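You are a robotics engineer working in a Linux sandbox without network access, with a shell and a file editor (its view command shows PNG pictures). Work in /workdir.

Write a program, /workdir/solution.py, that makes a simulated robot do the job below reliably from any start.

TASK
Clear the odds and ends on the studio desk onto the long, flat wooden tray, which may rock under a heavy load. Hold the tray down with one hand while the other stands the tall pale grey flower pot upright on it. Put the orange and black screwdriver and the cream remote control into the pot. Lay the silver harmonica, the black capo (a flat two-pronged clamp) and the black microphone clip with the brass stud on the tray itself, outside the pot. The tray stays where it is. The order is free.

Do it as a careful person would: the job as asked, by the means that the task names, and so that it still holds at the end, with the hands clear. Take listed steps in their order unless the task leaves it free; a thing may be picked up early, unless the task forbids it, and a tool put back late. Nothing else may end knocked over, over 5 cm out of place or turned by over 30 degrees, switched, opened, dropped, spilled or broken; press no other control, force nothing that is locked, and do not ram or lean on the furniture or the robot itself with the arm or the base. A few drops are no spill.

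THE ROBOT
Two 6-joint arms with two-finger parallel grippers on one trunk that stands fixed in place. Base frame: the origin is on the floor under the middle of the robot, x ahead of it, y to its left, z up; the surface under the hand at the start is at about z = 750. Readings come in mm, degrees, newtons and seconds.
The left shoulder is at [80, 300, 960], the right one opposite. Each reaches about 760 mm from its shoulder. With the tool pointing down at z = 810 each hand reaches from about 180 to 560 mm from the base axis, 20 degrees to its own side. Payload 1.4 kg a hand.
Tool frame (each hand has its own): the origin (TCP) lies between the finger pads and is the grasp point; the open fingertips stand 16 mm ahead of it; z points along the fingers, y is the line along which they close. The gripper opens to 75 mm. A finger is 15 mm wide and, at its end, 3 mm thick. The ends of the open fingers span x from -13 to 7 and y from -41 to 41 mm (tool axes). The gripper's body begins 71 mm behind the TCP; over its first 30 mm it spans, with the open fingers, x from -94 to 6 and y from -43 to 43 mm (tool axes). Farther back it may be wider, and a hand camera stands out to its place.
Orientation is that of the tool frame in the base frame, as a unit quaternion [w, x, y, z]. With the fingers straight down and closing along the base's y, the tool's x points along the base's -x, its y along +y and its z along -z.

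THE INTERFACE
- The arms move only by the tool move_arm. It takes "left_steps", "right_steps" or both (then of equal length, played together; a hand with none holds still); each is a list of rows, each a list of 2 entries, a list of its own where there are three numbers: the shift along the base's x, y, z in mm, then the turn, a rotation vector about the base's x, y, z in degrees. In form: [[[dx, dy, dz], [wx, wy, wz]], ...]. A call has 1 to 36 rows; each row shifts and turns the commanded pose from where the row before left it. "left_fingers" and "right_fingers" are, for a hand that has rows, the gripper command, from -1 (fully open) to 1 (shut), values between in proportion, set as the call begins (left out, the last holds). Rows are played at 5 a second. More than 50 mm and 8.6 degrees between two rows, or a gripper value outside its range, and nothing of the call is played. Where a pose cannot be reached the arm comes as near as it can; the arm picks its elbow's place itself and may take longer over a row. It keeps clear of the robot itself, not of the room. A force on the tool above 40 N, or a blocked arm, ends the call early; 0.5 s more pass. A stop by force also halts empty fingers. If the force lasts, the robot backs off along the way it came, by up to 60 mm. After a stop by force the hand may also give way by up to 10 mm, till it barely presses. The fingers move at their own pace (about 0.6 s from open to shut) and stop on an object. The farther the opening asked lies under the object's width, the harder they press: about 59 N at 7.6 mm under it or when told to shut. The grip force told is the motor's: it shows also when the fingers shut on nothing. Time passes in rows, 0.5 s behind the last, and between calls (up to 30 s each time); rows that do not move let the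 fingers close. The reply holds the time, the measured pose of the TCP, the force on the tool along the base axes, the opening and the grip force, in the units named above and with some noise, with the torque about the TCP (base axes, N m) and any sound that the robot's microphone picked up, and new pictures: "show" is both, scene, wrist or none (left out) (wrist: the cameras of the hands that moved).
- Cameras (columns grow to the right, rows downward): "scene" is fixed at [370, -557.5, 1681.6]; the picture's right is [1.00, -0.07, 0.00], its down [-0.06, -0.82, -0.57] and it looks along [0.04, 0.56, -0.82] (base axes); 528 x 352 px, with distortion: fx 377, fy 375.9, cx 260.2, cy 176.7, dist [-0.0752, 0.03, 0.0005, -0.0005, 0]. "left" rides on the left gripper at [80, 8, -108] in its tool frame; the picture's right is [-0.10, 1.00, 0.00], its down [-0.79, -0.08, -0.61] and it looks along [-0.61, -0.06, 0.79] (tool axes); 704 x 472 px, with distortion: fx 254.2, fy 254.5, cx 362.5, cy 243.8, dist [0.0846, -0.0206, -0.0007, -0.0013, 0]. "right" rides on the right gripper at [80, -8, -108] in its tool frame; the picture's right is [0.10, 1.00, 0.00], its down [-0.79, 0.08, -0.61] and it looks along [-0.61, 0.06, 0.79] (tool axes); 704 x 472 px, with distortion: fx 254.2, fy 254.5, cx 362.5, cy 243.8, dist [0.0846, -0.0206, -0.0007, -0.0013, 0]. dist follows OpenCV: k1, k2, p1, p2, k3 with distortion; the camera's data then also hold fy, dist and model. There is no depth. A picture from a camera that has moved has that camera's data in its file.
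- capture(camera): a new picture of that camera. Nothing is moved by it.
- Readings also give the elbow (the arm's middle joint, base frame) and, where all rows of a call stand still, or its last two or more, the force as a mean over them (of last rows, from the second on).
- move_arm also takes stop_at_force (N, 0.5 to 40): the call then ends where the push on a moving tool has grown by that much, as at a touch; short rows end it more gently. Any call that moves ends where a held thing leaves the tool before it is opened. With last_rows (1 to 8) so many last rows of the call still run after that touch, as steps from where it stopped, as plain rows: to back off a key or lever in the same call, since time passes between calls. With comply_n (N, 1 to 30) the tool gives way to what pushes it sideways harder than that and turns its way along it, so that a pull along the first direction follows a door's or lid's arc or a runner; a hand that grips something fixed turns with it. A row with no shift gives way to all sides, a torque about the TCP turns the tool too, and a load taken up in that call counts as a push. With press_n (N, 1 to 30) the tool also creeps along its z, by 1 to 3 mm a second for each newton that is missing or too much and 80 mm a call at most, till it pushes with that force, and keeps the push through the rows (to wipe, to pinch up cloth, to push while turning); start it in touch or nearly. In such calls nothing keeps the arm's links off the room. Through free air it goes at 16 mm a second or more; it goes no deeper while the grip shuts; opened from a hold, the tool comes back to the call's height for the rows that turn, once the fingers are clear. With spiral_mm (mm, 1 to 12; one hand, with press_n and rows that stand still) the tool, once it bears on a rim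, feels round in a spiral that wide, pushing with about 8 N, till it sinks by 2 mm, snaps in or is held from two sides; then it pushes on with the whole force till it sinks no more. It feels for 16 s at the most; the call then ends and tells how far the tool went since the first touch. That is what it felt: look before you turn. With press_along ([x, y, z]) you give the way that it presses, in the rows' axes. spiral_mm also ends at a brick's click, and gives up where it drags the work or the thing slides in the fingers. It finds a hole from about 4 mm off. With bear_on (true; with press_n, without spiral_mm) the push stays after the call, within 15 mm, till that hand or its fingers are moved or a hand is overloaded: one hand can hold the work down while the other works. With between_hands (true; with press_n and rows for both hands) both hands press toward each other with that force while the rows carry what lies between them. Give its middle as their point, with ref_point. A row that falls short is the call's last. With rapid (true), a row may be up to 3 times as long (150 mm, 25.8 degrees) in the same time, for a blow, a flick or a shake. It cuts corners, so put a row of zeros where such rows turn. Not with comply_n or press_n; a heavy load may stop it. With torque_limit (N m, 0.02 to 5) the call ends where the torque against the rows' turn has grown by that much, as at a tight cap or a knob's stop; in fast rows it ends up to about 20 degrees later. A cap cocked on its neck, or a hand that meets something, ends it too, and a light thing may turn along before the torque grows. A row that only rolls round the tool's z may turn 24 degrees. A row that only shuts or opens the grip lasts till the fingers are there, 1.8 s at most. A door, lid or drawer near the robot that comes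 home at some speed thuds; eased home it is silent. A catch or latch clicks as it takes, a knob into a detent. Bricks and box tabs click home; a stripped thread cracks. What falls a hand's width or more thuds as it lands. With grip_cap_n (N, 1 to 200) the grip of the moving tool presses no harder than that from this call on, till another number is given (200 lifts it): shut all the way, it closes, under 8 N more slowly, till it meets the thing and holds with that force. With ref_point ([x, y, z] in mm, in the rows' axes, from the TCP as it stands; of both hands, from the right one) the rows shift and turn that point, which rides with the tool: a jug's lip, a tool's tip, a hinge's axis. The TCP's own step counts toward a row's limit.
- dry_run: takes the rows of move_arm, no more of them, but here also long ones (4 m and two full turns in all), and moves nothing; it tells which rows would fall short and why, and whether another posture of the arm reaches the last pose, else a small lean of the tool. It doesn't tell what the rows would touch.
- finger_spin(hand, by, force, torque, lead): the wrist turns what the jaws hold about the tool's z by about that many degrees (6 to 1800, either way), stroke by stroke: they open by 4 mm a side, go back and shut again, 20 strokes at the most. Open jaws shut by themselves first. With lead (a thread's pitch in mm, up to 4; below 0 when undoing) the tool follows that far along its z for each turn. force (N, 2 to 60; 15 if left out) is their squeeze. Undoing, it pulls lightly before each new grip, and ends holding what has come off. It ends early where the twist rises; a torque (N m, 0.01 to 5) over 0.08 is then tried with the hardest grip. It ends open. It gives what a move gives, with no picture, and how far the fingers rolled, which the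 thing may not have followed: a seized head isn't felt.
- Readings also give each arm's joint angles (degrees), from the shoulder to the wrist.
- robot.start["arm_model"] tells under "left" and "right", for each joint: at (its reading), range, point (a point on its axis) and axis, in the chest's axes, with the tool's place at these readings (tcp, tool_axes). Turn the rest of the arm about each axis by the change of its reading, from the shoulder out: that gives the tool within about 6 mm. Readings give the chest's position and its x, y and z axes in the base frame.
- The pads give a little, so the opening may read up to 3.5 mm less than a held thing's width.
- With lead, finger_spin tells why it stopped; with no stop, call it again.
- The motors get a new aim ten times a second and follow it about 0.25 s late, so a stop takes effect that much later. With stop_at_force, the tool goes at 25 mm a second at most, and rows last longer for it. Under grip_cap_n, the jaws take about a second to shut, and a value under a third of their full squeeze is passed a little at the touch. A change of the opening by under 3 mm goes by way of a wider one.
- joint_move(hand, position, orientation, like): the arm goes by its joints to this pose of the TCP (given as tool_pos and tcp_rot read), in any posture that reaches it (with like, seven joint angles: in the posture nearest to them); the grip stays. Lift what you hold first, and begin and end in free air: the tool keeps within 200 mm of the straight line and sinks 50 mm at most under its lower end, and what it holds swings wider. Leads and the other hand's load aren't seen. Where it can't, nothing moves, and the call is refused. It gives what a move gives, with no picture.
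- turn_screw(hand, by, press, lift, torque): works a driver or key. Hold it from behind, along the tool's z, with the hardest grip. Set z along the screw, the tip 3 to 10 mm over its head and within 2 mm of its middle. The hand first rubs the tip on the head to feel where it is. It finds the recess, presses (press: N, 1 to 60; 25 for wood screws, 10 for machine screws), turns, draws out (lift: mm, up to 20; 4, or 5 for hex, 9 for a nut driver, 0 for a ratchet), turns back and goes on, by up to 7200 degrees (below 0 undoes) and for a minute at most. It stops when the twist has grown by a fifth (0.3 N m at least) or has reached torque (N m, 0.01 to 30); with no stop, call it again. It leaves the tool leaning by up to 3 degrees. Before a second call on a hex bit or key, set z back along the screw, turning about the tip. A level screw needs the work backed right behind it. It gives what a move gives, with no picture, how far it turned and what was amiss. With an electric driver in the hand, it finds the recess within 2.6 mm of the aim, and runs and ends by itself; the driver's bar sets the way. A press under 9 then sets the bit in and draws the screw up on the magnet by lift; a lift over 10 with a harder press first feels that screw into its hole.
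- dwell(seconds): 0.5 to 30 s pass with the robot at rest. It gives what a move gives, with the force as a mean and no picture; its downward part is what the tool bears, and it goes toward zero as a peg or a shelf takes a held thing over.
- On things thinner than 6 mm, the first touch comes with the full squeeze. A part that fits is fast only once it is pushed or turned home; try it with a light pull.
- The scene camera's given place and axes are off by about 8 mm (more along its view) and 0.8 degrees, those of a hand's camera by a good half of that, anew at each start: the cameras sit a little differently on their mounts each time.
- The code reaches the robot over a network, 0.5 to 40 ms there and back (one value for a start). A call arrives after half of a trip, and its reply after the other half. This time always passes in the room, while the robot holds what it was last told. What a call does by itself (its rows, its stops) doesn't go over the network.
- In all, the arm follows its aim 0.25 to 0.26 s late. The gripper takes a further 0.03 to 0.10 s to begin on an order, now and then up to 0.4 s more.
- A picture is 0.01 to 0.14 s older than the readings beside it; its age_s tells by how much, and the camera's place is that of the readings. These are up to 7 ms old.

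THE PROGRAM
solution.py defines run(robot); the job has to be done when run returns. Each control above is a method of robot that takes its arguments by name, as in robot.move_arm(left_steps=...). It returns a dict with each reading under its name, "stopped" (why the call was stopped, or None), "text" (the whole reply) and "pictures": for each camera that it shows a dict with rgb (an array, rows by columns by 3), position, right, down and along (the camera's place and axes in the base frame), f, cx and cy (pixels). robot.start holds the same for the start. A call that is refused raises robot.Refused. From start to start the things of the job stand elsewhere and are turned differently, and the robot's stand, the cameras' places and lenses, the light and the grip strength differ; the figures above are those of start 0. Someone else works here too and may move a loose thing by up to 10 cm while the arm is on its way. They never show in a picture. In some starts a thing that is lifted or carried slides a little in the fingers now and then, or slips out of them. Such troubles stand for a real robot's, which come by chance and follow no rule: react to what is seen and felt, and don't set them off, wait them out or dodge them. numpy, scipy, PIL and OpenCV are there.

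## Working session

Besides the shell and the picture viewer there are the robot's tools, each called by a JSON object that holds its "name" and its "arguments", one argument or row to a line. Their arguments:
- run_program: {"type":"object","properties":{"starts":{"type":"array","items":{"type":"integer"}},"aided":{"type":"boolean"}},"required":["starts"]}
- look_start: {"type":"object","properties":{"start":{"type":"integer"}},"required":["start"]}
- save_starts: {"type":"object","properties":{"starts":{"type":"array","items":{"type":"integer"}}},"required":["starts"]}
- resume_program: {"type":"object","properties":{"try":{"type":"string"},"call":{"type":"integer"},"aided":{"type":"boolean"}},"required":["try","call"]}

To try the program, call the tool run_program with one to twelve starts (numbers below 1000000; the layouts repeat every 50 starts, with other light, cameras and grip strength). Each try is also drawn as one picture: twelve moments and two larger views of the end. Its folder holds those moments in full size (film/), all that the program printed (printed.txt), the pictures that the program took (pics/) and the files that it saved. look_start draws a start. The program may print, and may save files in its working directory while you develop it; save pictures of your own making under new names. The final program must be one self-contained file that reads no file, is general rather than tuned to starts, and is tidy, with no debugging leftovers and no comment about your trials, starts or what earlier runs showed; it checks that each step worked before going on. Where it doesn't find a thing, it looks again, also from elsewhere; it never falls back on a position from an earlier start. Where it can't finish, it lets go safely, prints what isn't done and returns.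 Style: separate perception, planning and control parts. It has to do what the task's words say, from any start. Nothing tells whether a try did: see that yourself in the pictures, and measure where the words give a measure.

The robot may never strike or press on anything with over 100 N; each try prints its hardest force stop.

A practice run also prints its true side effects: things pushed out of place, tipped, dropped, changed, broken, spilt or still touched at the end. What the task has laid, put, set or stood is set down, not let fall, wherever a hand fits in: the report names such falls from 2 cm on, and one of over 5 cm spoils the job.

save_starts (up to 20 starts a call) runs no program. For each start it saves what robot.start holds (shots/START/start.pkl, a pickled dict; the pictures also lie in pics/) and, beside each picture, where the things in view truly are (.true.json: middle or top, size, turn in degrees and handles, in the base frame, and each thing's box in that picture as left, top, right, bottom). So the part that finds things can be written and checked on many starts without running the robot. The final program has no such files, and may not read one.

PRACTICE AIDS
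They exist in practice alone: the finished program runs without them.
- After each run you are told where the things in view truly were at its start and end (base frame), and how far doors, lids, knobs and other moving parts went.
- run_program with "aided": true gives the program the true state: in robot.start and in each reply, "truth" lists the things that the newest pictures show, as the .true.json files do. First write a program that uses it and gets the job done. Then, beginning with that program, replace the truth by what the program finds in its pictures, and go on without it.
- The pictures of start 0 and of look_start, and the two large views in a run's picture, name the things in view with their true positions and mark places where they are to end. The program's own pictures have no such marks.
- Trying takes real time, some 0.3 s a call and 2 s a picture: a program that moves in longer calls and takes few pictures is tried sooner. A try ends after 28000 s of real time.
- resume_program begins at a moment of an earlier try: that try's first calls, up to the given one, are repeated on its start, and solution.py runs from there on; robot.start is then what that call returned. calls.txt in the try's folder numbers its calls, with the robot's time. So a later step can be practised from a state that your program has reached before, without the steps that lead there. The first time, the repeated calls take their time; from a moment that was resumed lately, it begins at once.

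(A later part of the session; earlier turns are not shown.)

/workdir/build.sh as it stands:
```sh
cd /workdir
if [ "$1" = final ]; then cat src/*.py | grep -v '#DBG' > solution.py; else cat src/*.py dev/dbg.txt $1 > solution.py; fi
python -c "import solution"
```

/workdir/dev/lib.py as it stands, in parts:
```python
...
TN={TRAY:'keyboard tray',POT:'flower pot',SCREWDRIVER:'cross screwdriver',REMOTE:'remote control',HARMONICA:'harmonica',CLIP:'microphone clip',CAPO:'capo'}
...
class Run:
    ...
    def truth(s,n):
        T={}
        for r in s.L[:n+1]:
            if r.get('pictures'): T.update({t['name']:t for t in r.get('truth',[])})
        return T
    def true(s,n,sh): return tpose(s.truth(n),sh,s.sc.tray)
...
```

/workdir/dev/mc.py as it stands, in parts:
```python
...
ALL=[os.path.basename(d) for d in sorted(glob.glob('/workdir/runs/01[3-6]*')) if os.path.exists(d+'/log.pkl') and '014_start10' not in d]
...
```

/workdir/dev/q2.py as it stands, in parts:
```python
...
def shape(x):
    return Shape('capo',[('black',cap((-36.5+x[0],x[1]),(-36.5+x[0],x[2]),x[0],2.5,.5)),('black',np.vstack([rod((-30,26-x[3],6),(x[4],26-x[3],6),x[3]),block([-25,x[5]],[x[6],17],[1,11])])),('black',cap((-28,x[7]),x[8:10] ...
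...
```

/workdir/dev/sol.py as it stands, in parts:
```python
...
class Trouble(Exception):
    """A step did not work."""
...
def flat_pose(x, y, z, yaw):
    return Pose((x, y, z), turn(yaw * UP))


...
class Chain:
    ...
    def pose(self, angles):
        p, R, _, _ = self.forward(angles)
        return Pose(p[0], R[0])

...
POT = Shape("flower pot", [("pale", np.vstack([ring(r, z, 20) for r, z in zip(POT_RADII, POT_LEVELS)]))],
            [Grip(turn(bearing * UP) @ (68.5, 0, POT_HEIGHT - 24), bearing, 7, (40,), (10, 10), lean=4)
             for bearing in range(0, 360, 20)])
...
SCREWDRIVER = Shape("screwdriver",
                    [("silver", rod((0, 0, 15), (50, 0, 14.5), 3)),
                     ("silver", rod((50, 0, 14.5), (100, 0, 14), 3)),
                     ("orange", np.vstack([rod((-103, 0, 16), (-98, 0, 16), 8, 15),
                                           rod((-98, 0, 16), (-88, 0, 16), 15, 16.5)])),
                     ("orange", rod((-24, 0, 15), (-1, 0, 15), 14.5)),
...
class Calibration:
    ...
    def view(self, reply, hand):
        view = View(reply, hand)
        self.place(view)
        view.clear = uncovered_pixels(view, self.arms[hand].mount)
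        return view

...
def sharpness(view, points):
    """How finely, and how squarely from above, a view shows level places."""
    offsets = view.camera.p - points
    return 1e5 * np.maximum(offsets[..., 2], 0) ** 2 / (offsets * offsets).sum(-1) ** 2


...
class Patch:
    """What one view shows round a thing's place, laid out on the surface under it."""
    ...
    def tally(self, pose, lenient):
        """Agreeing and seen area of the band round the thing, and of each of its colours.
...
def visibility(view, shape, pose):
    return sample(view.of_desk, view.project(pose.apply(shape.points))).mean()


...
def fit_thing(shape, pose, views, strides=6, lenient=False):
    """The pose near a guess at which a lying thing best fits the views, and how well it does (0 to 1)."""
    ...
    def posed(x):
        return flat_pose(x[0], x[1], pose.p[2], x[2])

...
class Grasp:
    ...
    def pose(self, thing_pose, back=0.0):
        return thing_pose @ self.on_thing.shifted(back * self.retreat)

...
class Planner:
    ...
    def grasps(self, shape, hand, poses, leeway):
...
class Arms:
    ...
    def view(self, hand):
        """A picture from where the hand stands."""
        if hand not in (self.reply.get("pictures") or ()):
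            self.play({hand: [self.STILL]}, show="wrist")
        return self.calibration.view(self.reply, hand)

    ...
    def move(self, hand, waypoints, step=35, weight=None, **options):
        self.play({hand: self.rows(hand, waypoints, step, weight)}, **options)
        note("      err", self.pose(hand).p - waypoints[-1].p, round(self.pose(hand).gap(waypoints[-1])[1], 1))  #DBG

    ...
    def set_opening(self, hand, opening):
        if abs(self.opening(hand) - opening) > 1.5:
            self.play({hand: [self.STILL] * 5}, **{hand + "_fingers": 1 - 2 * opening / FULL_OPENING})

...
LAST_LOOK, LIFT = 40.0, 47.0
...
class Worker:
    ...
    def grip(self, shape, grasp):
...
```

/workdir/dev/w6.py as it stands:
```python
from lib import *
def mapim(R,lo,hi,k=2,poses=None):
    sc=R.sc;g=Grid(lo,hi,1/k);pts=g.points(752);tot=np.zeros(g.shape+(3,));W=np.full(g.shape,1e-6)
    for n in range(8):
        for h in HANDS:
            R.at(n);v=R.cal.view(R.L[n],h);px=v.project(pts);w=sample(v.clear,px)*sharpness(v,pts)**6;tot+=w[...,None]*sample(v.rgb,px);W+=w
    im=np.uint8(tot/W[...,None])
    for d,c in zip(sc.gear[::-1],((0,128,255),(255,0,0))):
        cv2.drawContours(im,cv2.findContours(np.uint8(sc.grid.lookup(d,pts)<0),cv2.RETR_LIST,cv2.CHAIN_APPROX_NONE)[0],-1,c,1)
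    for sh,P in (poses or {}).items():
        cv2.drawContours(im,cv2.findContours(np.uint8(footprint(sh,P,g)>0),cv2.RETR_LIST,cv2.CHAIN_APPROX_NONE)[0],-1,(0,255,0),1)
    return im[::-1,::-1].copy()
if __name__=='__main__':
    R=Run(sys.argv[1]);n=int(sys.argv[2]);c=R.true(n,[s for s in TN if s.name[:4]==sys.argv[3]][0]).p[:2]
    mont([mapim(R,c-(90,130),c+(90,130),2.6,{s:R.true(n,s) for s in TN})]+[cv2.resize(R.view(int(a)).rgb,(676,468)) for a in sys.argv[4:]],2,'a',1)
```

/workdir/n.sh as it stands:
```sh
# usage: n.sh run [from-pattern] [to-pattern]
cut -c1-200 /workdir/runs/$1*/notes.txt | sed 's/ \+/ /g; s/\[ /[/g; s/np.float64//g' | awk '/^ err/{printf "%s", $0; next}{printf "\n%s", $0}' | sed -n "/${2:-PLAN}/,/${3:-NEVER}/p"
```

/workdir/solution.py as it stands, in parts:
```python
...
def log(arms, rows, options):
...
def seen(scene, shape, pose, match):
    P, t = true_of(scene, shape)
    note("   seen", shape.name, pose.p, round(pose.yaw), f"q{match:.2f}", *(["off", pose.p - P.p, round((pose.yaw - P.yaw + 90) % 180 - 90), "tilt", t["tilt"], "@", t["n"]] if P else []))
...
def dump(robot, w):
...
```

```bash
cd /workdir && sh build.sh && (timeout 560 python dev/mc.py 4 harm micr capo > /tmp/mc1.txt 2>&1 &  timeout 560 python dev/mc.py 4 flow remo scre > /tmp/mc2.txt 2>&1; wait); cat /tmp/mc1.txt /tmp/mc2.txt; cat dev/lib.py; cat dev/w9.py
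```

```text
harmonica [58  0  0  1  1] 73s 6:108@-67,370 10:999@-49,398
microphone clip [60  0  0  0  0] 62s 
capo [20 27  9  4  0] 20s 1:37@112,-68 1:116@145,-44 4:109@107,-67 6:36@110,-66 10:34@102,-65 10:35@107,-63 11:34@106,-52 11:111@108,-70 7:34@106,-54 7:36@111,-73 8:109@105,-62 12:43@109,-66 12:39@109,-77
flower pot [59  0  0  0  1] 8s 12:999@239,-216
remote control [44  6  7  1  2] 26s 1:28@-45,-338 1:47@-37,-343 4:109@-40,-328 3:44@-45,-360 9:999@-34,-337 9:34@-39,-318 10:34@-54,-345 7:37@-43,-317 12:57@-50,-473 29:999@-29,-351
screwdriver [45  5  7  2  1] 86s 1:114@151,67 6:999@158,72 9:38@107,64 9:58@110,93 9:62@151,143 10:32@101,104 10:30@99,25 10:115@154,64 11:30@99,82 33:52@122,66
import glob,pickle,sys,time
import numpy as np, cv2
np.set_printoptions(precision=2,suppress=True,linewidth=200)
sys.path.insert(0,'/workdir'); sys.path.insert(0,'/workdir/dev')
src=''.join(open(f).read() for f in sorted(glob.glob('/workdir/src/*.py')))
import os
if not os.path.exists('/workdir/dev/sol.py') or open('/workdir/dev/sol.py').read()!=src: open('/workdir/dev/sol.py','w').write(src)
from sol import *
import sol
from cam import mont
def drawbox(im,v,t,col=(0,255,0)):
    P0=flat_pose(*t['centre'],t['yaw']);h=np.array(t['size'])/2
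    for ax in range(3):
        for a in (-1,1):
            for b in (-1,1):
                P=np.zeros((40,3));P[:,ax]=np.linspace(-1,1,40);P[:,(ax+1)%3]=a;P[:,(ax+2)%3]=b
                uv=v.project(P0.apply(P*h)); uv=uv[uv[:,0]>-900]
                if len(uv)>1: cv2.polylines(im,[np.int32(uv*16)],False,col,1,cv2.LINE_AA,4)
def loadlog(run):
    D=pickle.load(open(glob.glob('/workdir/runs/'+run+'*')[0]+'/log.pkl','rb'))
    return D['log'] if isinstance(D,dict) else [r for t,r in D]
def truthof(run):
    import re,json
    s=int(re.search(r'start(\d+)',glob.glob('/workdir/runs/'+run+'*')[0]).group(1))%50; T={}
    for c in ['scene','left','right']:
        for t in json.load(open(f'/workdir/shots/{s}/pics/000_{c}.true.json'))['things']: T[t['name']]=t
    return T
def loadcal(run):
    return pickle.load(open(glob.glob('/workdir/runs/'+run+'*')[0]+'/cal.pkl','rb'))
def truepose(T,name,tray):
    t=T['keyboard tray'];M=tray@flat_pose(*t['centre'][:2],750,t['yaw']).inverse();t=T[name]
    return M@flat_pose(*t['centre'][:2],t['foot_top_z'][0],t['yaw'])
def orthoim(v,P,z,hx,hy,res=.25):
    g=Grid((-hx,-hy),(hx,hy),res); im=sample(v.rgb,v.project(P.apply(g.points(z)))).transpose(1,0,2)[::-1].copy()
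    im=np.uint8(255*(im/255.)**.7)
    for x in range(-100,101,10):
        for y in range(-100,101,10): cv2.circle(im,(int((x+hx)/res),int((hy-y)/res)),2 if x==0 or y==0 else 1,(0,255,0),-1)
    return im
TN={TRAY:'keyboard tray',POT:'flower pot',SCREWDRIVER:'cross screwdriver',REMOTE:'remote control',HARMONICA:'harmonica',CLIP:'microphone clip',CAPO:'capo'}
def tpose(T,sh,tray):
    return truepose(T,TN[sh],tray)@flat_pose(0,0,0,90*(sh is REMOTE))
sol.note=lambda *a:print(*a)
sol.seen=lambda sc,sh,P,q:None
def slim(sc):
    for v in sc.survey+sc.close_ups: v.colours=None
    return sc
class Run:
    def __init__(s,run):
        s.dir=sorted(glob.glob('/workdir/runs/'+run+'*'))[0];D=s.D=pickle.load(open(s.dir+'/log.pkl','rb'));s.L=D['log'];s.cal=Calibration(s.L[0])
        for h in HANDS: s.cal.arms[h].finger_mount=Pose(*D['mounts'][h])
        sc=s.sc=Scene.__new__(Scene);sc.calibration=s.cal;sc.tray=Pose(*D['tray']);sc.front_edge=Pose(*D['edge']);sc.palette=Palette.__new__(Palette);sc.palette.desk=D['desk']
        sc.grid=Grid(*WORK_AREA,2);sc.gear=D['gear'],D['lead'];sc.poses={};sc.lost=set();sc.in_pot=set();sc.sightings=[]
    def at(s,n):
        for h in HANDS: s.cal.arms[h].errors=s.D['errs'][min(max(n,8),len(s.D['errs'])-1)][h]
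    def view(s,n,h=None):
        s.at(n);v=s.cal.view(s.L[n],h or [k for k in s.L[n]['pictures'] if k!='scene'][0]);s.sc.prepare([v]);return v
    def tool(s,n,h):
        s.at(n);return s.cal.arms[h].true_pose(read_pose(s.L[n],h),read_angles(s.L[n],h))
    def truth(s,n):
        T={}
        for r in s.L[:n+1]:
            if r.get('pictures'): T.update({t['name']:t for t in r.get('truth',[])})
        return T
    def true(s,n,sh): return tpose(s.truth(n),sh,s.sc.tray)
def outline(im,v,sh,P,col=(0,255,0),k=1,o=(0,0)):
    for _,pts in sh.parts:
        uv=v.project(P.apply(pts));uv=(uv[uv[:,0]>-900]-o+.5)*k-.5
        if len(uv)>2: cv2.polylines(im,[cv2.convexHull(np.int32(uv*16))],True,col,1,cv2.LINE_AA,4)
def crop(v,p,half=60,k=4,g=.55):
    c=np.int32(v.project(np.array([p],float))[0]);o=np.clip(c-half,0,np.array([704,472])-2*half)
    im=cv2.resize(v.rgb[o[1]:o[1]+2*half,o[0]:o[0]+2*half],None,fx=k,fy=k,interpolation=cv2.INTER_CUBIC)
    return np.uint8(255*(im/255.)**g),o
from w6 import *
ims=[]
for a in sys.argv[1:]:
    run,name,n,*calls=a.split(':');R=Run(run);n=int(n);c=R.true(n,[s for s in TN if s.name[:4]==name][0]).p[:2]
    ims+=[mapim(R,c-(90,130),c+(90,130),2.6,{s:R.true(n,s) for s in TN})]+[cv2.resize(R.view(int(a)).rgb,(676,468)) for a in calls]
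mont(ims,2,'a',1)
```

{"name": "look_start", "arguments": {
  "start": 12
}}

```text
time_s: 0.0
left_tool_pos: [397.3, 298.5, 886.0]
left_tcp_rot: [0.001, 0.003, 1.0, -0.002]
left_ft_force: [-0.6, 0.6, 0.5]
left_wrist_torque: [0.02, 0.02, -0.03]
left_width: 74.9
left_grasp_force: 0.0
left_joint angles: [0.2, 26.7, 0.0, 93.1, 60.1, 89.8, -0.2]
left_elbow: [196.4, 297.8, 1195.4]
right_tool_pos: [398.2, -300.4, 884.5]
right_tcp_rot: [0.002, -0.002, 1.0, 0.003]
right_ft_force: [0.1, -0.1, 0.0]
right_wrist_torque: [0.01, -0.02, 0.03]
right_width: 74.7
right_grasp_force: 0.1
right_joint angles: [-0.2, 26.8, 0.0, 93.2, 59.8, 89.6, -0.4]
right_elbow: [201.0, -299.5, 1197.0]
chest position: [-0.1, 0.2, 959.9]
chest axes: [[1.0, 0.0, 0.0], [0.0, 1.0, 0.0], [0.0, 0.0, 1.0]]
pictures: runs/017_start12/pics/000_scene.png, runs/017_start12/pics/000_right.png, runs/017_start12/pics/000_left.png
```

View /workdir/runs/017_start12/pics/000_scene.png

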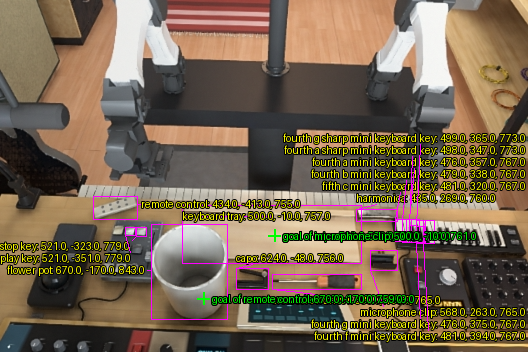

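```bash
cd /workdir && sh n.sh 016_start12 "PLAN screw" | head -60 | cut -c1-220
```

```text
PLAN screwdriver c3.3 left grip0 op54 [629.6 167.7 773.2] z [0.25, -0.19, -0.95] -> [43. 44. 122.] [531.9 -56.1 944.3] [0.91, -0.24, -0.34]
 #127 t297 r n16 [280. -288.1 963.8] F [4.9, 2.1, 0.9] w 75.0 0.1  err [0. 1.9 3.8] 0.6
 #128 t298 l n5 {'fingers': -0.44} [280. 291.5 965. ] F [0.05, -0.09, -0.16] w 54.0 0.1 
 #129 t304 l n21 [617.9 167.2 828.2] F [-10.3, 1.16, 0.3] w 54.0 0.0 pic  err [2.5 -1.2 1.9] 0.5
 #130 t305 r n1 [279.7 -288.6 963.7] F [2.59, 0.81, 0.96] w 75.0 0.0 pic 
 fits [(array([774., 133.]), -175, 0.13), (array([598., 134.]), 90, 0.47), (array([680., 129.]), 171, 0.2), (array([578., 126.]), 116, 0.38)]
 seen screwdriver [598.5 134.1 750. ] 90 q0.47 off [1.4 109.3 0. ] 0 tilt 0 @ 130
PLAN screwdriver none
TROUBLE no hand can take the screwdriver from where it seems to be
 #131 t312 l n21 [279.7 291.6 957.7] F [4.9, -0.9, 0.5] w 54.0 0.0  err [-0.3 1.6 -2.3] 0.5
 #132 t314 l n5 {'fingers': -1.0} [280.1 291.4 957.6] F [0.33, -0.75, -0.04] w 75.2 0.0 
 #133 t316 l n1 [280.1 291.4 957.6] F [0.1, -0.58, 0.06] w 75.2 0.1 pic 
 #134 t317 r n1 [279.4 -288.9 963.5] F [2.0, 0.63, 0.7] w 75.0 0.0 pic 
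search screwdriver
 #135 t321 l n17 [562. 176.1 902.1] F [-10.0, 1.0, -0.8] w 75.2 0.0  err [-3. 0.1 1. ] 0.2
 #136 t322 l n1 [562.3 176.1 902.5] F [-5.72, 0.76, -0.15] w 75.2 0.1 pic 
 fits [(array([602., 133.]), 87, 0.52), (array([593., 24.]), -96, 0.65), (array([768., 127.]), 177, 0.17), (array([716., 134.]), 90, 0.28)]
 seen screwdriver [593.2 23.9 750. ] -96 q0.65 off [-3.9 -0.9 0. ] -6 tilt 0 @ 136
PLAN screwdriver c107.1 left grip0 op46 [598.6 93.4 772.1] z [0.24, -0.2, -0.95] -> [43. 43. 122.] [531.9 -56.1 944.1] [0.91, -0.24, -0.34]
 #137 t326 l n5 {'fingers': -0.23} [564. 175.6 903. ] F [-2.54, 0.53, 0.3] w 46.0 0.1 
 #138 t328 l n6 [585. 92.2 825.2] F [-2.93, 0.55, 0.85] w 46.0 0.0 pic  err [0.5 -2.7 -0.1] 0.3
 #139 t329 r n1 [279.2 -289.1 963.4] F [1.87, 0.7, 0.8] w 75.0 0.1 pic 
 fits [(array([603., 132.]), 84, 0.49), (array([597., 25.]), -91, 0.65), (array([720., 79.]), -126, 0.11)]
 seen screwdriver [597. 25. 750.] -91 q0.78 off [-0.1 0.2 0. ] -2 tilt 0 @ 139
 #140 t333 l n2 [584.7 95.3 808.4] F [3.62, -0.54, 0.73] w 46.0 0.0 pic  err [-1.7 0.4 -2.4] 0.6
 fits [(array([602., 129.]), 87, 0.48), (array([599., 25.]), -91, 0.65), (array([658., 124.]), 22, 0.28), (array([722., 81.]), -125, 0.13)]
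 seen screwdriver [599.6 24.2 750. ] -90 q0.78 off [2.5 -0.5 0. ] -1 tilt 0 @ 140
 #141 t336 l n3 [593.7 94.3 801. ] F [-12.1, 3.1, 1.9] w 46.0 0.1  err [2.1 0.3 3.8] 0.5
 #142 t337 l n4 [595.3 94.8 782.6] F [-4.9, 2.0, 2.0] w 46.0 0.5  err [0.1 0.8 -1.2] 0.2
 #143 t338 l n3 [599.1 93.7 782.6] F [-7.6, 1.8, 3.6] w 46.0 0.1  err [0.6 -0.3 11.4] 0.5
TROUBLE the fingers did not get down beside the screwdriver
 #144 t340 l n7 [595.5 94.5 820.8] F [-5.1, 2.4, -2.0] w 46.0 0.1  err [-3.6 0.8 -16.8] 0.8
 #145 t341 l n3 [599.6 95.4 837.9] F [-4.3, 1.4, -1.8] w 46.0 0.0  err [0.5 1.8 0.3] 0.4
 #146 t346 l n21 [280.8 291. 964.1] F [-0.5, -1.3, -1.0] w 46.0 0.1  err [0.8 1. 4.1] 0.6
 #147 t348 l n5 {'fingers': -1.0} [279.4 291.3 963.7] F [2.26, -0.93, 0.51] w 75.1 0.2 
 #148 t349 l n1 [279.3 291.4 963.7] F [2.45, -0.86, 0.35] w 75.1 0.0 pic 
 #149 t350 r n1 [279. -289.2 963.3] F [1.52, 0.49, 0.47] w 75.0 0.1 pic 
PLAN screwdriver c110.2 left grip0 op46 [596.9 95.7 774.3] z [0.32, -0.34, -0.88] -> [48. 40. 124.] [521.2 -56. 946.9] [0.78, -0.45, -0.42]
 #150 t352 l n5 {'fingers': -0.23} [279.3 291.7 963.7] F [0.59, -0.57, -0.39] w 46.2 0.1 
 #151 t357 l n21 [580. 92. 825.8] F [-6.83, 1.91, 1.01] w 46.2 0.1 pic  err [1.9 -3.8 -0.2] 0.2
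 #152 t358 r n1 [279. -289.3 963.3] F [1.15, 0.48, 0.34] w 75.0 0.1 pic 
 fits [(array([602., 131.]), 85, 0.51), (array([597., 25.]), -91, 0.65), (array([715., 68.]), -124, 0.13), (array([658., 122.]), 20, 0.26)]
 seen screwdriver [596.6 25. 750. ] -91 q0.79 off [-0.5 0.2 0. ] -2 tilt 0 @ 152
 #153 t362 l n2 [582.5 97.7 813.7] F [-4.28, 0.41, 2.05] w 46.2 0.0 pic  err [1.2 1. 1.8] 0.6
 fits [(array([604., 133.]), 85, 0.51), (array([599., 27.]), -91, 0.67), (array([724., 82.]), -130, 0.15), (array([544., 128.]), 137, 0.32)]
 seen screwdriver [599.2 26.9 750. ] -91 q0.80 off [2.1 2.1 0. ] -1 tilt 0 @ 153
 #154 t365 l n3 [587.7 99. 797.5] F [-4.2, 0.4, 0.7] w 46.2 0.1  err [-0.7 0.5 -1.2] 0.5
 #155 t366 l n3 [593.8 97.8 787.4] F [5.0, -0.9, -0.1] w 46.2 0.1  err [0.6 -0.6 1.8] 0.1
 #156 t367 l n4 [600. 96.6 783.1] F [-5.5, -0.5, 3.6] w 46.2 0.1  err [2.4 -1.8 9.7] 1.6
TROUBLE the fingers did not get down beside the screwdriver
 #157 t369 l n7 [594.8 97.8 822.6] F [1.3, 0.2, -3.6] w 46.2 0.1  err [-5.2 1.2 -15.5] 1.6
 #158 t370 l n3 [600.2 97.7 836.3] F [-2.6, 0.7, -1.3] w 46.2 0.0  err [0.2 1.1 -1.8] 0.6
 #159 t375 l n21 [280.7 289. 967.6] F [3.9, -1.1, 2.3] w 46.2 0.1  err [0.7 -1. 7.6] 0.8
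 #160 t377 l n5 {'fingers': -1.0} [280.3 290.2 967.5] F [0.84, -0.74, 0.12] w 74.9 0.1 
 #161 t378 l n1 [280.3 290.2 967.5] F [0.66, -0.55, 0.04] w 74.9 0.1 pic 
 #162 t379 r n1 [278.8 -289.4 963.5] F [1.27, 0.42, 0.17] w 75.0 0.1 pic 
PLAN screwdriver c110.3 left grip0 op46 [598.6 98.3 772.5] z [0.24, -0.35, -0.91] -> [49. 38. 124.] [521.2 -56. 946.8] [0.78, -0.45, -0.42]
 #163 t382 l n5 {'fingers': -0.23} [279.6 290.6 967.5] F [0.36, -0.39, 0.32] w 45.9 0.1 
 #164 t387 l n21 [584.3 96. 824.3] F [-7.72, 2.19, 0.94] w 45.9 0.1 pic  err [-0. -2.6 -1.4] 0.3
 #165 t388 r n1 [278.8 -289.5 963.5] F [1.09, 0.03, 0.29] w 75.0 0.1 pic 
```

```bash
cd /workdir && cat dev/ev1.py; cat > dev/ev2.py <<'E'
"""per-colour agreement of true and flipped screwdriver fits"""
from mc import *
T=[];F=[]
for run in ALL:
    R=Run(run)
    for n,r in enumerate(R.L):
        for h in [k for k in (r.get('pictures') or {}) if k!='scene']:
            t=R.truth(n)[TN[SCREWDRIVER]]
            if t['foot_top_z'][0]>752 or t['tilt']>2: continue
            P=R.true(n,SCREWDRIVER);R.sc.poses={POT:R.true(n,POT)};v=R.view(n,h)
            for Q,out in ((P,T),(P@flat_pose(-104,0,0,180),F)):
                if visibility(v,SCREWDRIVER,Q)<.5 or sharpness(v,Q.p)<.5: continue
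                Q,q=fit_thing(SCREWDRIVER,Q,[v]);a,s=(Patch(v,SCREWDRIVER,Q).tally(Q,False)+(0,1e-6)).T
                out.append([q,*(a/s),s[1]/s[1:].sum(),sharpness(v,Q.p)])
    del R
pickle.dump((T,F),open('/tmp/ev2.pkl','wb'))
for X in (T,F):
    X=np.array(X);print(len(X));print(np.percentile(X,[0,2,10,50,90,98,100],axis=0))
E
timeout 570 python dev/ev2.py
```

```text
from w4 import *
sol.note=lambda *a:None
def cases(runs,shapes):
    for run in runs:
        R,S=sights(run);done=set()
        for n,h,sh,P,q in S:
            if sh in shapes and (n,sh) not in done and TN[sh] in {t['name'] for t in R.L[n]['truth']}:
                done.add((n,sh));T=R.true(n,sh)
                if abs((T.yaw-P.yaw+180)%360-180)>90: T=T@flat_pose(0,0,0,180)
                R.sc.poses={s:R.true(n,s) for s in TN if s is not TRAY};R.sc.poses[POT]=Pose(R.sc.poses[POT].p)
                v=R.view(n,h)
                if np.linalg.norm(v.camera.p-T.p)<320 and (sh is POT or visibility(v,sh,T)>.5): yield run,n,R,v,sh,T
if __name__=='__main__':
  runs=[os.path.basename(d) for p in sys.argv[1].split(',') for d in sorted(glob.glob('/workdir/runs/'+p+'*')) if os.path.exists(d+'/log.pkl')]
  res={}
  for run,n,R,v,sh,T in cases(runs,[N[a] for a in sys.argv[2:]]):
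    P,q=fit_thing(sh,T,[v],lenient=True);e=T.local(P.p)
    res.setdefault(sh.name,[]).append((run[:3]+'/'+run[9:],n,q,e[0],e[1],(P.yaw-T.yaw+180)%360-180))
  for k,r in res.items():
    a=np.array([x[2:] for x in r]);print(k,len(r),'mean',a.mean(0),'sd',a.std(0),'min',a.min(0),'max',a.max(0))
    print('   worst',[(x[0],x[1],round(float(x[2]),2)) for x in sorted(r,key=lambda x:x[2])[:4]],[(x[0],x[1],round(x[3]),round(x[4])) for x in sorted(r,key=lambda x:-np.hypot(*x[3:5]))[:4]])
101
[[0.44 0.56 0.   0.69 0.81 0.   0.5 ]
 [0.44 0.57 0.   0.75 0.85 0.   0.52]
 [0.57 0.71 0.   0.78 0.88 0.   0.56]
 [0.75 0.88 0.7  0.86 0.92 0.09 1.26]
 [0.84 0.95 0.84 0.91 0.94 0.2  2.85]
 [0.85 0.97 0.88 0.95 0.95 0.24 3.57]
 [0.86 0.98 0.89 0.96 0.95 0.26 4.26]]
108
[[0.15 0.17 0.   0.53 0.62 0.   0.34]
 [0.25 0.35 0.   0.55 0.69 0.   0.49]
 [0.34 0.48 0.   0.59 0.76 0.   0.54]
 [0.5  0.77 0.02 0.68 0.89 0.13 1.15]
 [0.59 0.89 0.66 0.83 0.93 0.23 1.89]
 [0.66 0.91 0.85 0.87 0.95 0.29 2.3 ]
 [0.7  0.95 0.96 0.88 0.96 0.34 2.72]]
```

```bash
cd /workdir && (timeout 280 python dev/ev1.py 015,016 scre micr capo > /tmp/e0.txt 2>&1); python - <<'E'
from dev.ed import sub
sub('c','''    return posed(best), shown * agreeing[0] / seen[0] * np.average(agreeing[1:] / seen[1:], weights=seen[1:] ** 0.5)
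''','''    shares = np.maximum(agreeing / seen, 0.05)
    return posed(best), shown * shares[0] * np.exp(np.average(np.log(shares[1:]), weights=seen[1:] ** 0.5))
''')
sub('d','''    opening: float
    on_thing''','''    opening: float
    bite: float             # how far the fingertips reach past the grip's point
    on_thing''',
'Grasp(hand, grip, opening, pose, retreat, cost)','Grasp(hand, grip, opening, bite, pose, retreat, cost)',
'grasps.append(Grasp(hand, grip, opening, pose, retreat + pitch / 70 * frame[:, 0], cost + 0.2))','grasps.append(replace(grasps[-1], retreat=retreat + pitch / 70 * frame[:, 0], cost=cost + 0.2))')
sub('e','''        arms.move(hand, [grasp.pose(pose, -1)], 4)
        self.failed_grasps.append(grasp)
        if arms.pose(hand).p[2] > grasp.pose(pose).p[2] + 6.5:
            raise Trouble(f"the fingers did not get down beside the {shape.name}")
''','''        self.failed_grasps.append(grasp)
        # A fingertip that has landed on a neighbouring edge comes off it as the fingers draw closer.
        for opening in (grasp.opening, grasp.grip.width + 5):
            arms.set_opening(hand, opening)
            arms.move(hand, [grasp.pose(pose, -1)], 4)
            shortfall = arms.pose(hand).p[2] - grasp.pose(pose).p[2] - TOUCH_HEIGHT
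            if shortfall < 3:
                break
        if shortfall > max(grasp.bite - 2, 3):
            raise Trouble(f"the fingers did not get down beside the {shape.name}")
''','LAST_LOOK, LIFT = 40.0, 47.0\n','''LAST_LOOK, LIFT = 40.0, 47.0
TOUCH_HEIGHT = 3.5      # fingertips that rest on a surface are reckoned this high over it
''')
E
timeout 280 python dev/ev1.py 015,016 scre micr capo > /tmp/e1.txt 2>&1; cat /tmp/e0.txt /tmp/e1.txt | cut -c1-260; cat dev/sv.py
```

```text
microphone clip 26 mean [ 0.71  0.41  0.02 -0.86] sd [0.08 1.63 1.14 1.23] min [ 0.47 -2.33 -2.24 -2.4 ] max [0.8  3.8  1.87 1.6 ]
   worst [('016/29', 30, 0.47), ('015/11', 46, 0.6), ('016/21', 157, 0.6), ('015/10', 44, 0.62)] [('016/21', 157, 4, -1), ('016/21', 44, 3, 0), ('016/12', 44, -2, 2), ('016/33', 177, 3, 0)]
capo 26 mean [ 0.7  -0.59  0.37  0.31] sd [0.05 1.21 2.19 0.62] min [ 0.53 -3.39 -4.54 -0.67] max [0.78 1.52 5.26 1.34]
   worst [('016/33', 50, 0.53), ('015/11', 52, 0.63), ('016/12', 50, 0.64), ('015/10', 50, 0.64)] [('016/33', 64, 0, 5), ('016/33', 179, -1, -5), ('016/33', 153, -1, -4), ('015/8', 52, -3, 1)]
screwdriver 18 mean [ 0.74 -0.56  0.47 -0.95] sd [0.07 1.46 1.55 0.6 ] min [ 0.65 -2.61 -2.4  -1.74] max [0.85 1.24 3.42 0.  ]
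   worst [('016/12', 140, 0.65), ('016/12', 187, 0.66), ('016/12', 136, 0.66), ('016/12', 166, 0.67)] [('016/21', 133, 1, 3), ('016/12', 166, -3, 2), ('016/12', 153, -2, 2), ('016/33', 156, 1, -2)]
microphone clip 26 mean [ 0.7   0.41  0.02 -0.86] sd [0.08 1.63 1.14 1.23] min [ 0.43 -2.33 -2.24 -2.4 ] max [0.8  3.8  1.87 1.6 ]
   worst [('016/29', 30, 0.43), ('016/21', 157, 0.58), ('015/11', 46, 0.59), ('016/29', 45, 0.6)] [('016/21', 157, 4, -1), ('016/21', 44, 3, 0), ('016/12', 44, -2, 2), ('016/33', 177, 3, 0)]
capo 26 mean [ 0.7  -0.59  0.37  0.31] sd [0.05 1.21 2.19 0.62] min [ 0.53 -3.39 -4.54 -0.67] max [0.78 1.52 5.26 1.34]
   worst [('016/33', 50, 0.53), ('015/11', 52, 0.63), ('016/12', 50, 0.64), ('015/10', 50, 0.64)] [('016/33', 64, 0, 5), ('016/33', 179, -1, -5), ('016/33', 153, -1, -4), ('015/8', 52, -3, 1)]
screwdriver 18 mean [ 0.74 -0.56  0.47 -0.95] sd [0.07 1.46 1.55 0.6 ] min [ 0.65 -2.61 -2.4  -1.74] max [0.85 1.24 3.42 0.  ]
   worst [('016/12', 140, 0.65), ('016/12', 187, 0.66), ('016/12', 166, 0.66), ('016/12', 136, 0.66)] [('016/21', 133, 1, 3), ('016/12', 166, -3, 2), ('016/12', 153, -2, 2), ('016/33', 156, 1, -2)]
"""survey replay: errors of the first fits, memory, plans"""
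from lib import *
import resource
sol.note=lambda *a:None
def survey(run):
    R=Run(run);cal=Calibration(R.L[0]);views=[cal.view(R.L[n],h) for n in range(8) for h in HANDS];Q={}
    sol.seen=lambda sc,sh,P,q:Q.__setitem__(sh,(P,q))
    t=time.process_time();sc=Scene(cal,views);R.sc=sc;out=f'{run} {time.process_time()-t:.0f}s'
    for sh,(P,q) in Q.items():
        T=R.true(7,sh);out+=f' {sh.name[:4]} {q:.2f}({P.p[0]-T.p[0]:.0f},{P.p[1]-T.p[1]:.0f})'
    return R,sc,out
if __name__=='__main__':
  for p in sys.argv[1].split(','):
    for d in sorted(glob.glob('/workdir/runs/'+p+'*')):
        if not os.path.exists(d+'/log.pkl'): continue
        R,sc,out=survey(os.path.basename(d));pl=Planner(sc);place=sc.tray.apply([30,20,8])
        for sh in FOR_TRAY:
            plan=sh in sc.poses and pl.transfer(sh,sc.poses,place);out+=f' | {plan[0]:.1f}/{plan[1].opening:.0f}' if plan else ' | none'
        print(out,resource.getrusage(resource.RUSAGE_SELF).ru_maxrss//1024,'MB',flush=True);del R,sc,pl
```

```bash
cd /workdir && sh build.sh && cp -r src dev/src_018 && df -h . | tail -1 && du -sh runs
```

```text
/dev/vda        252G  4.7G   77G   6% /
3.1G	runs
```

{"name": "run_program", "arguments": {
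  "starts": [12,33,13,14],
  "aided": true
}}

```text
start 12: the program ran to its end; ended at 376 s after 156 calls; force stops 0; side effects: none; picture: runs/018_start12/film.png
truly, at the start (base frame, mm): capo middle [624.0, -48.0, 756.0], turned -90.0 degrees; keyboard tray middle [500.0, -10.0, 757.0], turned -90.0 degrees; flower pot middle [670.0, -170.0, 843.0], turned -90.0 degrees; cross screwdriver middle [630.0, 100.0, 765.0], turned -90.0 degrees; remote control middle [434.0, -413.0, 755.0], turned 25.0 degrees; harmonica middle [435.0, 269.0, 760.0], turned -90.0 degrees; microphone clip middle [568.0, 263.0, 765.0], turned 179.0 degrees; fifth c mini keyboard key middle [481.0, 320.0, 767.0], turned to -0.0 degrees (shut 0.0, open 3.0); fourth b mini keyboard key middle [479.0, 338.0, 767.0], turned to -0.0 degrees (shut 0.0, open 3.0); fourth a mini keyboard key middle [476.0, 357.0, 767.0], turned to -0.0 degrees (shut 0.0, open 3.0); fourth a sharp mini keyboard key middle [498.0, 347.0, 773.0], turned to -0.0 degrees (shut 0.0, open 3.0); fourth g mini keyboard key middle [476.0, 375.0, 767.0], turned to -0.0 degrees (shut 0.0, open 3.0); stop key middle [521.0, -323.0, 779.0], slid to -0.0 (shut 0.0, open 3.0); fourth g sharp mini keyboard key middle [499.0, 365.0, 773.0], turned to -0.0 degrees (shut 0.0, open 3.0); play key middle [521.0, -351.0, 779.0], slid to -0.0 (shut 0.0, open 3.0); fourth f mini keyboard key middle [481.0, 394.0, 767.0], turned to -0.0 degrees (shut 0.0, open 3.0)
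truly, at the end (base frame, mm): capo middle [500.0, -170.0, 764.0], turned -90.0 degrees; keyboard tray middle [501.0, -10.0, 757.0], turned -90.0 degrees; flower pot middle [512.0, -46.0, 851.0], turned -96.0 degrees; cross screwdriver middle [540.0, -58.0, 865.0], turned 162.0 degrees; harmonica middle [508.0, 170.0, 768.0], turned -1.0 degrees; microphone clip middle [499.0, 99.0, 773.0], turned 179.0 degrees; fifth c mini keyboard key middle [481.0, 320.0, 767.0], turned to -0.0 degrees (shut 0.0, open 3.0); fourth b mini keyboard key middle [479.0, 338.0, 767.0], turned to -0.0 degrees (shut 0.0, open 3.0); fourth a mini keyboard key middle [476.0, 357.0, 767.0], turned to -0.0 degrees (shut 0.0, open 3.0); fourth g mini keyboard key middle [477.0, 375.0, 767.0], turned to -0.0 degrees (shut 0.0, open 3.0); fourth a sharp mini keyboard key middle [499.0, 347.0, 773.0], turned to -0.0 degrees (shut 0.0, open 3.0); stop key middle [521.0, -323.0, 779.0], slid to -0.0 (shut 0.0, open 3.0); fourth f mini keyboard key middle [481.0, 394.0, 767.0], turned to -0.0 degrees (shut 0.0, open 3.0); fourth g sharp mini keyboard key middle [499.0, 365.0, 773.0], turned to -0.0 degrees (shut 0.0, open 3.0); sixth f piano key middle [364.0, -290.0, 669.0], turned to -0.0 degrees (shut 0.0, open 4.0); sixth g piano key middle [356.0, -315.0, 668.0], turned to -0.0 degrees (shut 0.0, open 4.0)
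truly, parts that move: fifth c mini keyboard key turns from 0 (shut) to 3 (open) degrees: -0 at the start, -0 to -0 on the way, -0 at the end; fourth b mini keyboard key turns from 0 (shut) to 3 (open) degrees: -0 at the start, -0 to -0 on the way, -0 at the end; fourth a mini keyboard key turns from 0 (shut) to 3 (open) degrees: -0 at the start, -0 to -0 on the way, -0 at the end; fourth a sharp mini keyboard key turns from 0 (shut) to 3 (open) degrees: -0 at the start, -0 to -0 on the way, -0 at the end; fourth g mini keyboard key turns from 0 (shut) to 3 (open) degrees: -0 at the start, -0 to -0 on the way, -0 at the end; stop key slides from 0 (shut) to 3 (open) mm: -0 at the start, -0 to -0 on the way, -0 at the end; fourth g sharp mini keyboard key turns from 0 (shut) to 3 (open) degrees: -0 at the start, -0 to -0 on the way, -0 at the end; play key slides from 0 (shut) to 3 (open) mm: -0 at the start, -0 to -0 on the way, -0 at the end
Everything is on the tray.

start 33: the program ran to its end; ended at 369 s after 154 calls; force stops 0; side effects: none; picture: runs/018_start33/film.png
truly, at the start (base frame, mm): capo middle [574.0, -48.0, 756.0], turned -90.0 degrees; keyboard tray middle [450.0, -10.0, 757.0], turned -90.0 degrees; flower pot middle [620.0, -170.0, 843.0], turned -90.0 degrees; cross screwdriver middle [571.0, 118.0, 765.0], turned 97.0 degrees; remote control middle [384.0, -342.0, 755.0], turned -173.0 degrees; harmonica middle [385.0, 269.0, 760.0], turned -90.0 degrees; microphone clip middle [479.0, 261.0, 765.0], turned 174.0 degrees; fifth c mini keyboard key middle [431.0, 320.0, 767.0], turned to -0.0 degrees (shut 0.0, open 3.0); fourth b mini keyboard key middle [429.0, 338.0, 767.0], turned to -0.0 degrees (shut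 0.0, open 3.0); stop key middle [471.0, -323.0, 779.0], slid to -0.0 (shut 0.0, open 3.0); fourth a sharp mini keyboard key middle [448.0, 347.0, 773.0], turned to -0.0 degrees (shut 0.0, open 3.0); fourth a mini keyboard key middle [426.0, 357.0, 767.0], turned to -0.0 degrees (shut 0.0, open 3.0); play key middle [471.0, -351.0, 779.0], slid to -0.0 (shut 0.0, open 3.0); fourth g sharp mini keyboard key middle [449.0, 365.0, 773.0], turned to -0.0 degrees (shut 0.0, open 3.0); fourth g mini keyboard key middle [426.0, 375.0, 767.0], turned to -0.0 degrees (shut 0.0, open 3.0); record key middle [471.0, -379.0, 779.0], slid to -0.0 (shut 0.0, open 3.0)
truly, at the end (base frame, mm): capo middle [461.0, 18.0, 764.0], turned -2.0 degrees; keyboard tray middle [450.0, -10.0, 757.0], turned -90.0 degrees; flower pot middle [458.0, -102.0, 851.0], turned -87.0 degrees; cross screwdriver middle [458.0, -102.0, 862.0], turned 169.0 degrees; harmonica middle [460.0, 170.0, 768.0], turned -1.0 degrees; microphone clip middle [450.0, 101.0, 773.0], turned -170.0 degrees; fifth c mini keyboard key middle [431.0, 320.0, 767.0], turned to -0.0 degrees (shut 0.0, open 3.0); fourth b mini keyboard key middle [429.0, 337.0, 767.0], turned to -0.0 degrees (shut 0.0, open 3.0); fourth a mini keyboard key middle [426.0, 357.0, 767.0], turned to -0.0 degrees (shut 0.0, open 3.0); fourth g mini keyboard key middle [427.0, 375.0, 767.0], turned to -0.0 degrees (shut 0.0, open 3.0); fourth a sharp mini keyboard key middle [449.0, 347.0, 773.0], turned to -0.0 degrees (shut 0.0, open 3.0); fourth g sharp mini keyboard key middle [450.0, 365.0, 773.0], turned to -0.0 degrees (shut 0.0, open 3.0); fourth f mini keyboard key middle [431.0, 393.0, 767.0], turned to -0.0 degrees (shut 0.0, open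 3.0); stop key middle [471.0, -323.0, 779.0], slid to -0.0 (shut 0.0, open 3.0); fourth f sharp mini keyboard key middle [450.0, 383.0, 773.0], turned to -0.0 degrees (shut 0.0, open 3.0); play key middle [471.0, -351.0, 779.0], slid to -0.0 (shut 0.0, open 3.0)
truly, parts that move: fifth c mini keyboard key turns from 0 (shut) to 3 (open) degrees: -0 at the start, -0 to -0 on the way, -0 at the end; fourth b mini keyboard key turns from 0 (shut) to 3 (open) degrees: -0 at the start, -0 to -0 on the way, -0 at the end; stop key slides from 0 (shut) to 3 (open) mm: -0 at the start, -0 to -0 on the way, -0 at the end; fourth a sharp mini keyboard key turns from 0 (shut) to 3 (open) degrees: -0 at the start, -0 to -0 on the way, -0 at the end; fourth a mini keyboard key turns from 0 (shut) to 3 (open) degrees: -0 at the start, -0 to -0 on the way, -0 at the end; play key slides from 0 (shut) to 3 (open) mm: -0 at the start, -0 to -0 on the way, -0 at the end; fourth g sharp mini keyboard key turns from 0 (shut) to 3 (open) degrees: -0 at the start, -0 to -0 on the way, -0 at the end; fourth g mini keyboard key turns from 0 (shut) to 3 (open) degrees: -0 at the start, -0 to -0 on the way, -0 at the end
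Everything is on the tray.

start 13: the program ran to its end; ended at 363 s after 158 calls; force stops 0; side effects: none; picture: runs/018_start13/film.png
truly, at the start (base frame, mm): capo middle [574.0, -98.0, 756.0], turned -90.0 degrees; keyboard tray middle [450.0, -60.0, 757.0], turned -90.0 degrees; flower pot middle [620.0, -220.0, 843.0], turned -90.0 degrees; cross screwdriver middle [574.0, 98.0, 765.0], turned -88.0 degrees; remote control middle [373.0, -428.0, 755.0], turned 1.0 degrees; harmonica middle [402.0, 204.0, 760.0], turned 161.0 degrees; microphone clip middle [500.0, 202.0, 765.0], turned -90.0 degrees; fourth a mini keyboard key middle [426.0, 307.0, 767.0], turned to -0.0 degrees (shut 0.0, open 3.0); fourth b mini keyboard key middle [429.0, 288.0, 767.0], turned to -0.0 degrees (shut 0.0, open 3.0); fourth a sharp mini keyboard key middle [448.0, 297.0, 773.0], turned to -0.0 degrees (shut 0.0, open 3.0); fourth g sharp mini keyboard key middle [449.0, 315.0, 773.0], turned to -0.0 degrees (shut 0.0, open 3.0); fourth g mini keyboard key middle [426.0, 325.0, 767.0], turned to -0.0 degrees (shut 0.0, open 3.0); fifth c mini keyboard key middle [431.0, 270.0, 767.0], turned to -0.0 degrees (shut 0.0, open 3.0); fourth f sharp mini keyboard key middle [450.0, 333.0, 773.0], turned to -0.0 degrees (shut 0.0, open 3.0); fourth f mini keyboard key middle [431.0, 344.0, 767.0], turned to -0.0 degrees (shut 0.0, open 3.0); fourth e mini keyboard key middle [431.0, 359.0, 767.0], turned to -0.0 degrees (shut 0.0, open 3.0)
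truly, at the end (base frame, mm): capo middle [450.0, -221.0, 764.0], turned -91.0 degrees; keyboard tray middle [451.0, -60.0, 757.0], turned -90.0 degrees; flower pot middle [459.0, -103.0, 851.0], turned -92.0 degrees; cross screwdriver middle [487.0, -112.0, 864.0], turned 171.0 degrees; harmonica middle [459.0, 120.0, 768.0], turned 175.0 degrees; microphone clip middle [450.0, 52.0, 773.0], turned -90.0 degrees; fourth a mini keyboard key middle [426.0, 307.0, 767.0], turned to -0.0 degrees (shut 0.0, open 3.0); fourth b mini keyboard key middle [429.0, 288.0, 767.0], turned to -0.0 degrees (shut 0.0, open 3.0); fifth c mini keyboard key middle [431.0, 270.0, 767.0], turned to -0.0 degrees (shut 0.0, open 3.0); fourth g mini keyboard key middle [426.0, 325.0, 767.0], turned to -0.0 degrees (shut 0.0, open 3.0); fourth a sharp mini keyboard key middle [448.0, 297.0, 773.0], turned to -0.0 degrees (shut 0.0, open 3.0); fourth f mini keyboard key middle [431.0, 344.0, 767.0], turned to -0.0 degrees (shut 0.0, open 3.0); fourth g sharp mini keyboard key middle [449.0, 315.0, 773.0], turned to -0.0 degrees (shut 0.0, open 3.0); fourth f sharp mini keyboard key middle [450.0, 333.0, 773.0], turned to -0.0 degrees (shut 0.0, open 3.0); fourth e mini keyboard key middle [431.0, 359.0, 767.0], turned to -0.0 degrees (shut 0.0, open 3.0); fourth d mini keyboard key middle [428.0, 379.0, 767.0], turned to -0.0 degrees (shut 0.0, open 3.0)
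truly, parts that move: fourth a mini keyboard key turns from 0 (shut) to 3 (open) degrees: -0 at the start, -0 to -0 on the way, -0 at the end; fourth b mini keyboard key turns from 0 (shut) to 3 (open) degrees: -0 at the start, -0 to -0 on the way, -0 at the end; fourth a sharp mini keyboard key turns from 0 (shut) to 3 (open) degrees: -0 at the start, -0 to -0 on the way, -0 at the end; fourth g sharp mini keyboard key turns from 0 (shut) to 3 (open) degrees: -0 at the start, -0 to -0 on the way, -0 at the end; fourth g mini keyboard key turns from 0 (shut) to 3 (open) degrees: -0 at the start, -0 to -0 on the way, -0 at the end; fifth c mini keyboard key turns from 0 (shut) to 3 (open) degrees: -0 at the start, -0 to -0 on the way, -0 at the end; fourth f sharp mini keyboard key turns from 0 (shut) to 3 (open) degrees: -0 at the start, -0 to -0 on the way, -0 at the end; fourth f mini keyboard key turns from 0 (shut) to 3 (open) degrees: -0 at the start, -0 to -0 on the way, -0 at the end
Everything is on the tray.

start 14: the program ran to its end; ended at 381 s after 160 calls; force stops 0; side effects: none; picture: runs/018_start14/film.png
truly, at the start (base frame, mm): capo middle [574.0, -98.0, 756.0], turned -90.0 degrees; keyboard tray middle [450.0, -60.0, 757.0], turned -90.0 degrees; flower pot middle [620.0, -220.0, 843.0], turned -90.0 degrees; cross screwdriver middle [580.0, 50.0, 765.0], turned -90.0 degrees; remote control middle [380.0, -366.0, 755.0], turned 27.0 degrees; harmonica middle [385.0, 219.0, 760.0], turned -90.0 degrees; microphone clip middle [500.0, 202.0, 765.0], turned -90.0 degrees; fourth a mini keyboard key middle [426.0, 307.0, 767.0], turned to -0.0 degrees (shut 0.0, open 3.0); fourth b mini keyboard key middle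 [429.0, 288.0, 767.0], turned to -0.0 degrees (shut 0.0, open 3.0); fourth a sharp mini keyboard key middle [448.0, 297.0, 773.0], turned to -0.0 degrees (shut 0.0, open 3.0); fourth g mini keyboard key middle [426.0, 325.0, 767.0], turned to -0.0 degrees (shut 0.0, open 3.0); fourth g sharp mini keyboard key middle [449.0, 315.0, 773.0], turned to -0.0 degrees (shut 0.0, open 3.0); fifth c mini keyboard key middle [431.0, 270.0, 767.0], turned to -0.0 degrees (shut 0.0, open 3.0); fourth f sharp mini keyboard key middle [450.0, 333.0, 773.0], turned to -0.0 degrees (shut 0.0, open 3.0); fourth f mini keyboard key middle [431.0, 344.0, 767.0], turned to -0.0 degrees (shut 0.0, open 3.0); fourth e mini keyboard key middle [431.0, 359.0, 767.0], turned to -0.0 degrees (shut 0.0, open 3.0)
truly, at the end (base frame, mm): capo middle [448.0, -221.0, 764.0], turned -91.0 degrees; keyboard tray middle [451.0, -60.0, 757.0], turned -90.0 degrees; flower pot middle [461.0, -99.0, 851.0], turned -92.0 degrees; cross screwdriver middle [465.0, -115.0, 863.0], turned -169.0 degrees; harmonica middle [457.0, 121.0, 768.0], turned 0.0 degrees; microphone clip middle [449.0, 60.0, 773.0], turned -91.0 degrees; fourth a mini keyboard key middle [428.0, 306.0, 767.0], turned to -0.0 degrees (shut 0.0, open 3.0); fourth b mini keyboard key middle [431.0, 287.0, 767.0], turned to -0.0 degrees (shut 0.0, open 3.0); fourth g mini keyboard key middle [428.0, 324.0, 767.0], turned to -0.0 degrees (shut 0.0, open 3.0); fifth c mini keyboard key middle [433.0, 270.0, 767.0], turned to -0.0 degrees (shut 0.0, open 3.0); fourth f mini keyboard key middle [432.0, 343.0, 767.0], turned to -0.0 degrees (shut 0.0, open 3.0); fourth a sharp mini keyboard key middle [451.0, 297.0, 773.0], turned to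 -0.0 degrees (shut 0.0, open 3.0); fourth g sharp mini keyboard key middle [451.0, 315.0, 773.0], turned to -0.0 degrees (shut 0.0, open 3.0); fourth e mini keyboard key middle [433.0, 359.0, 767.0], turned to -0.0 degrees (shut 0.0, open 3.0); fourth f sharp mini keyboard key middle [451.0, 333.0, 773.0], turned to -0.0 degrees (shut 0.0, open 3.0); fourth d mini keyboard key middle [430.0, 378.0, 767.0], turned to -0.0 degrees (shut 0.0, open 3.0)
truly, parts that move: fourth a mini keyboard key turns from 0 (shut) to 3 (open) degrees: -0 at the start, -0 to -0 on the way, -0 at the end; fourth b mini keyboard key turns from 0 (shut) to 3 (open) degrees: -0 at the start, -0 to -0 on the way, -0 at the end; fourth a sharp mini keyboard key turns from 0 (shut) to 3 (open) degrees: -0 at the start, -0 to -0 on the way, -0 at the end; fourth g mini keyboard key turns from 0 (shut) to 3 (open) degrees: -0 at the start, -0 to -0 on the way, -0 at the end; fourth g sharp mini keyboard key turns from 0 (shut) to 3 (open) degrees: -0 at the start, -0 to -0 on the way, -0 at the end; fifth c mini keyboard key turns from 0 (shut) to 3 (open) degrees: -0 at the start, -0 to -0 on the way, -0 at the end; fourth f sharp mini keyboard key turns from 0 (shut) to 3 (open) degrees: -0 at the start, -0 to -0 on the way, -0 at the end; fourth f mini keyboard key turns from 0 (shut) to 3 (open) degrees: -0 at the start, -0 to -0 on the way, -0 at the end
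Everything is on the tray.
```

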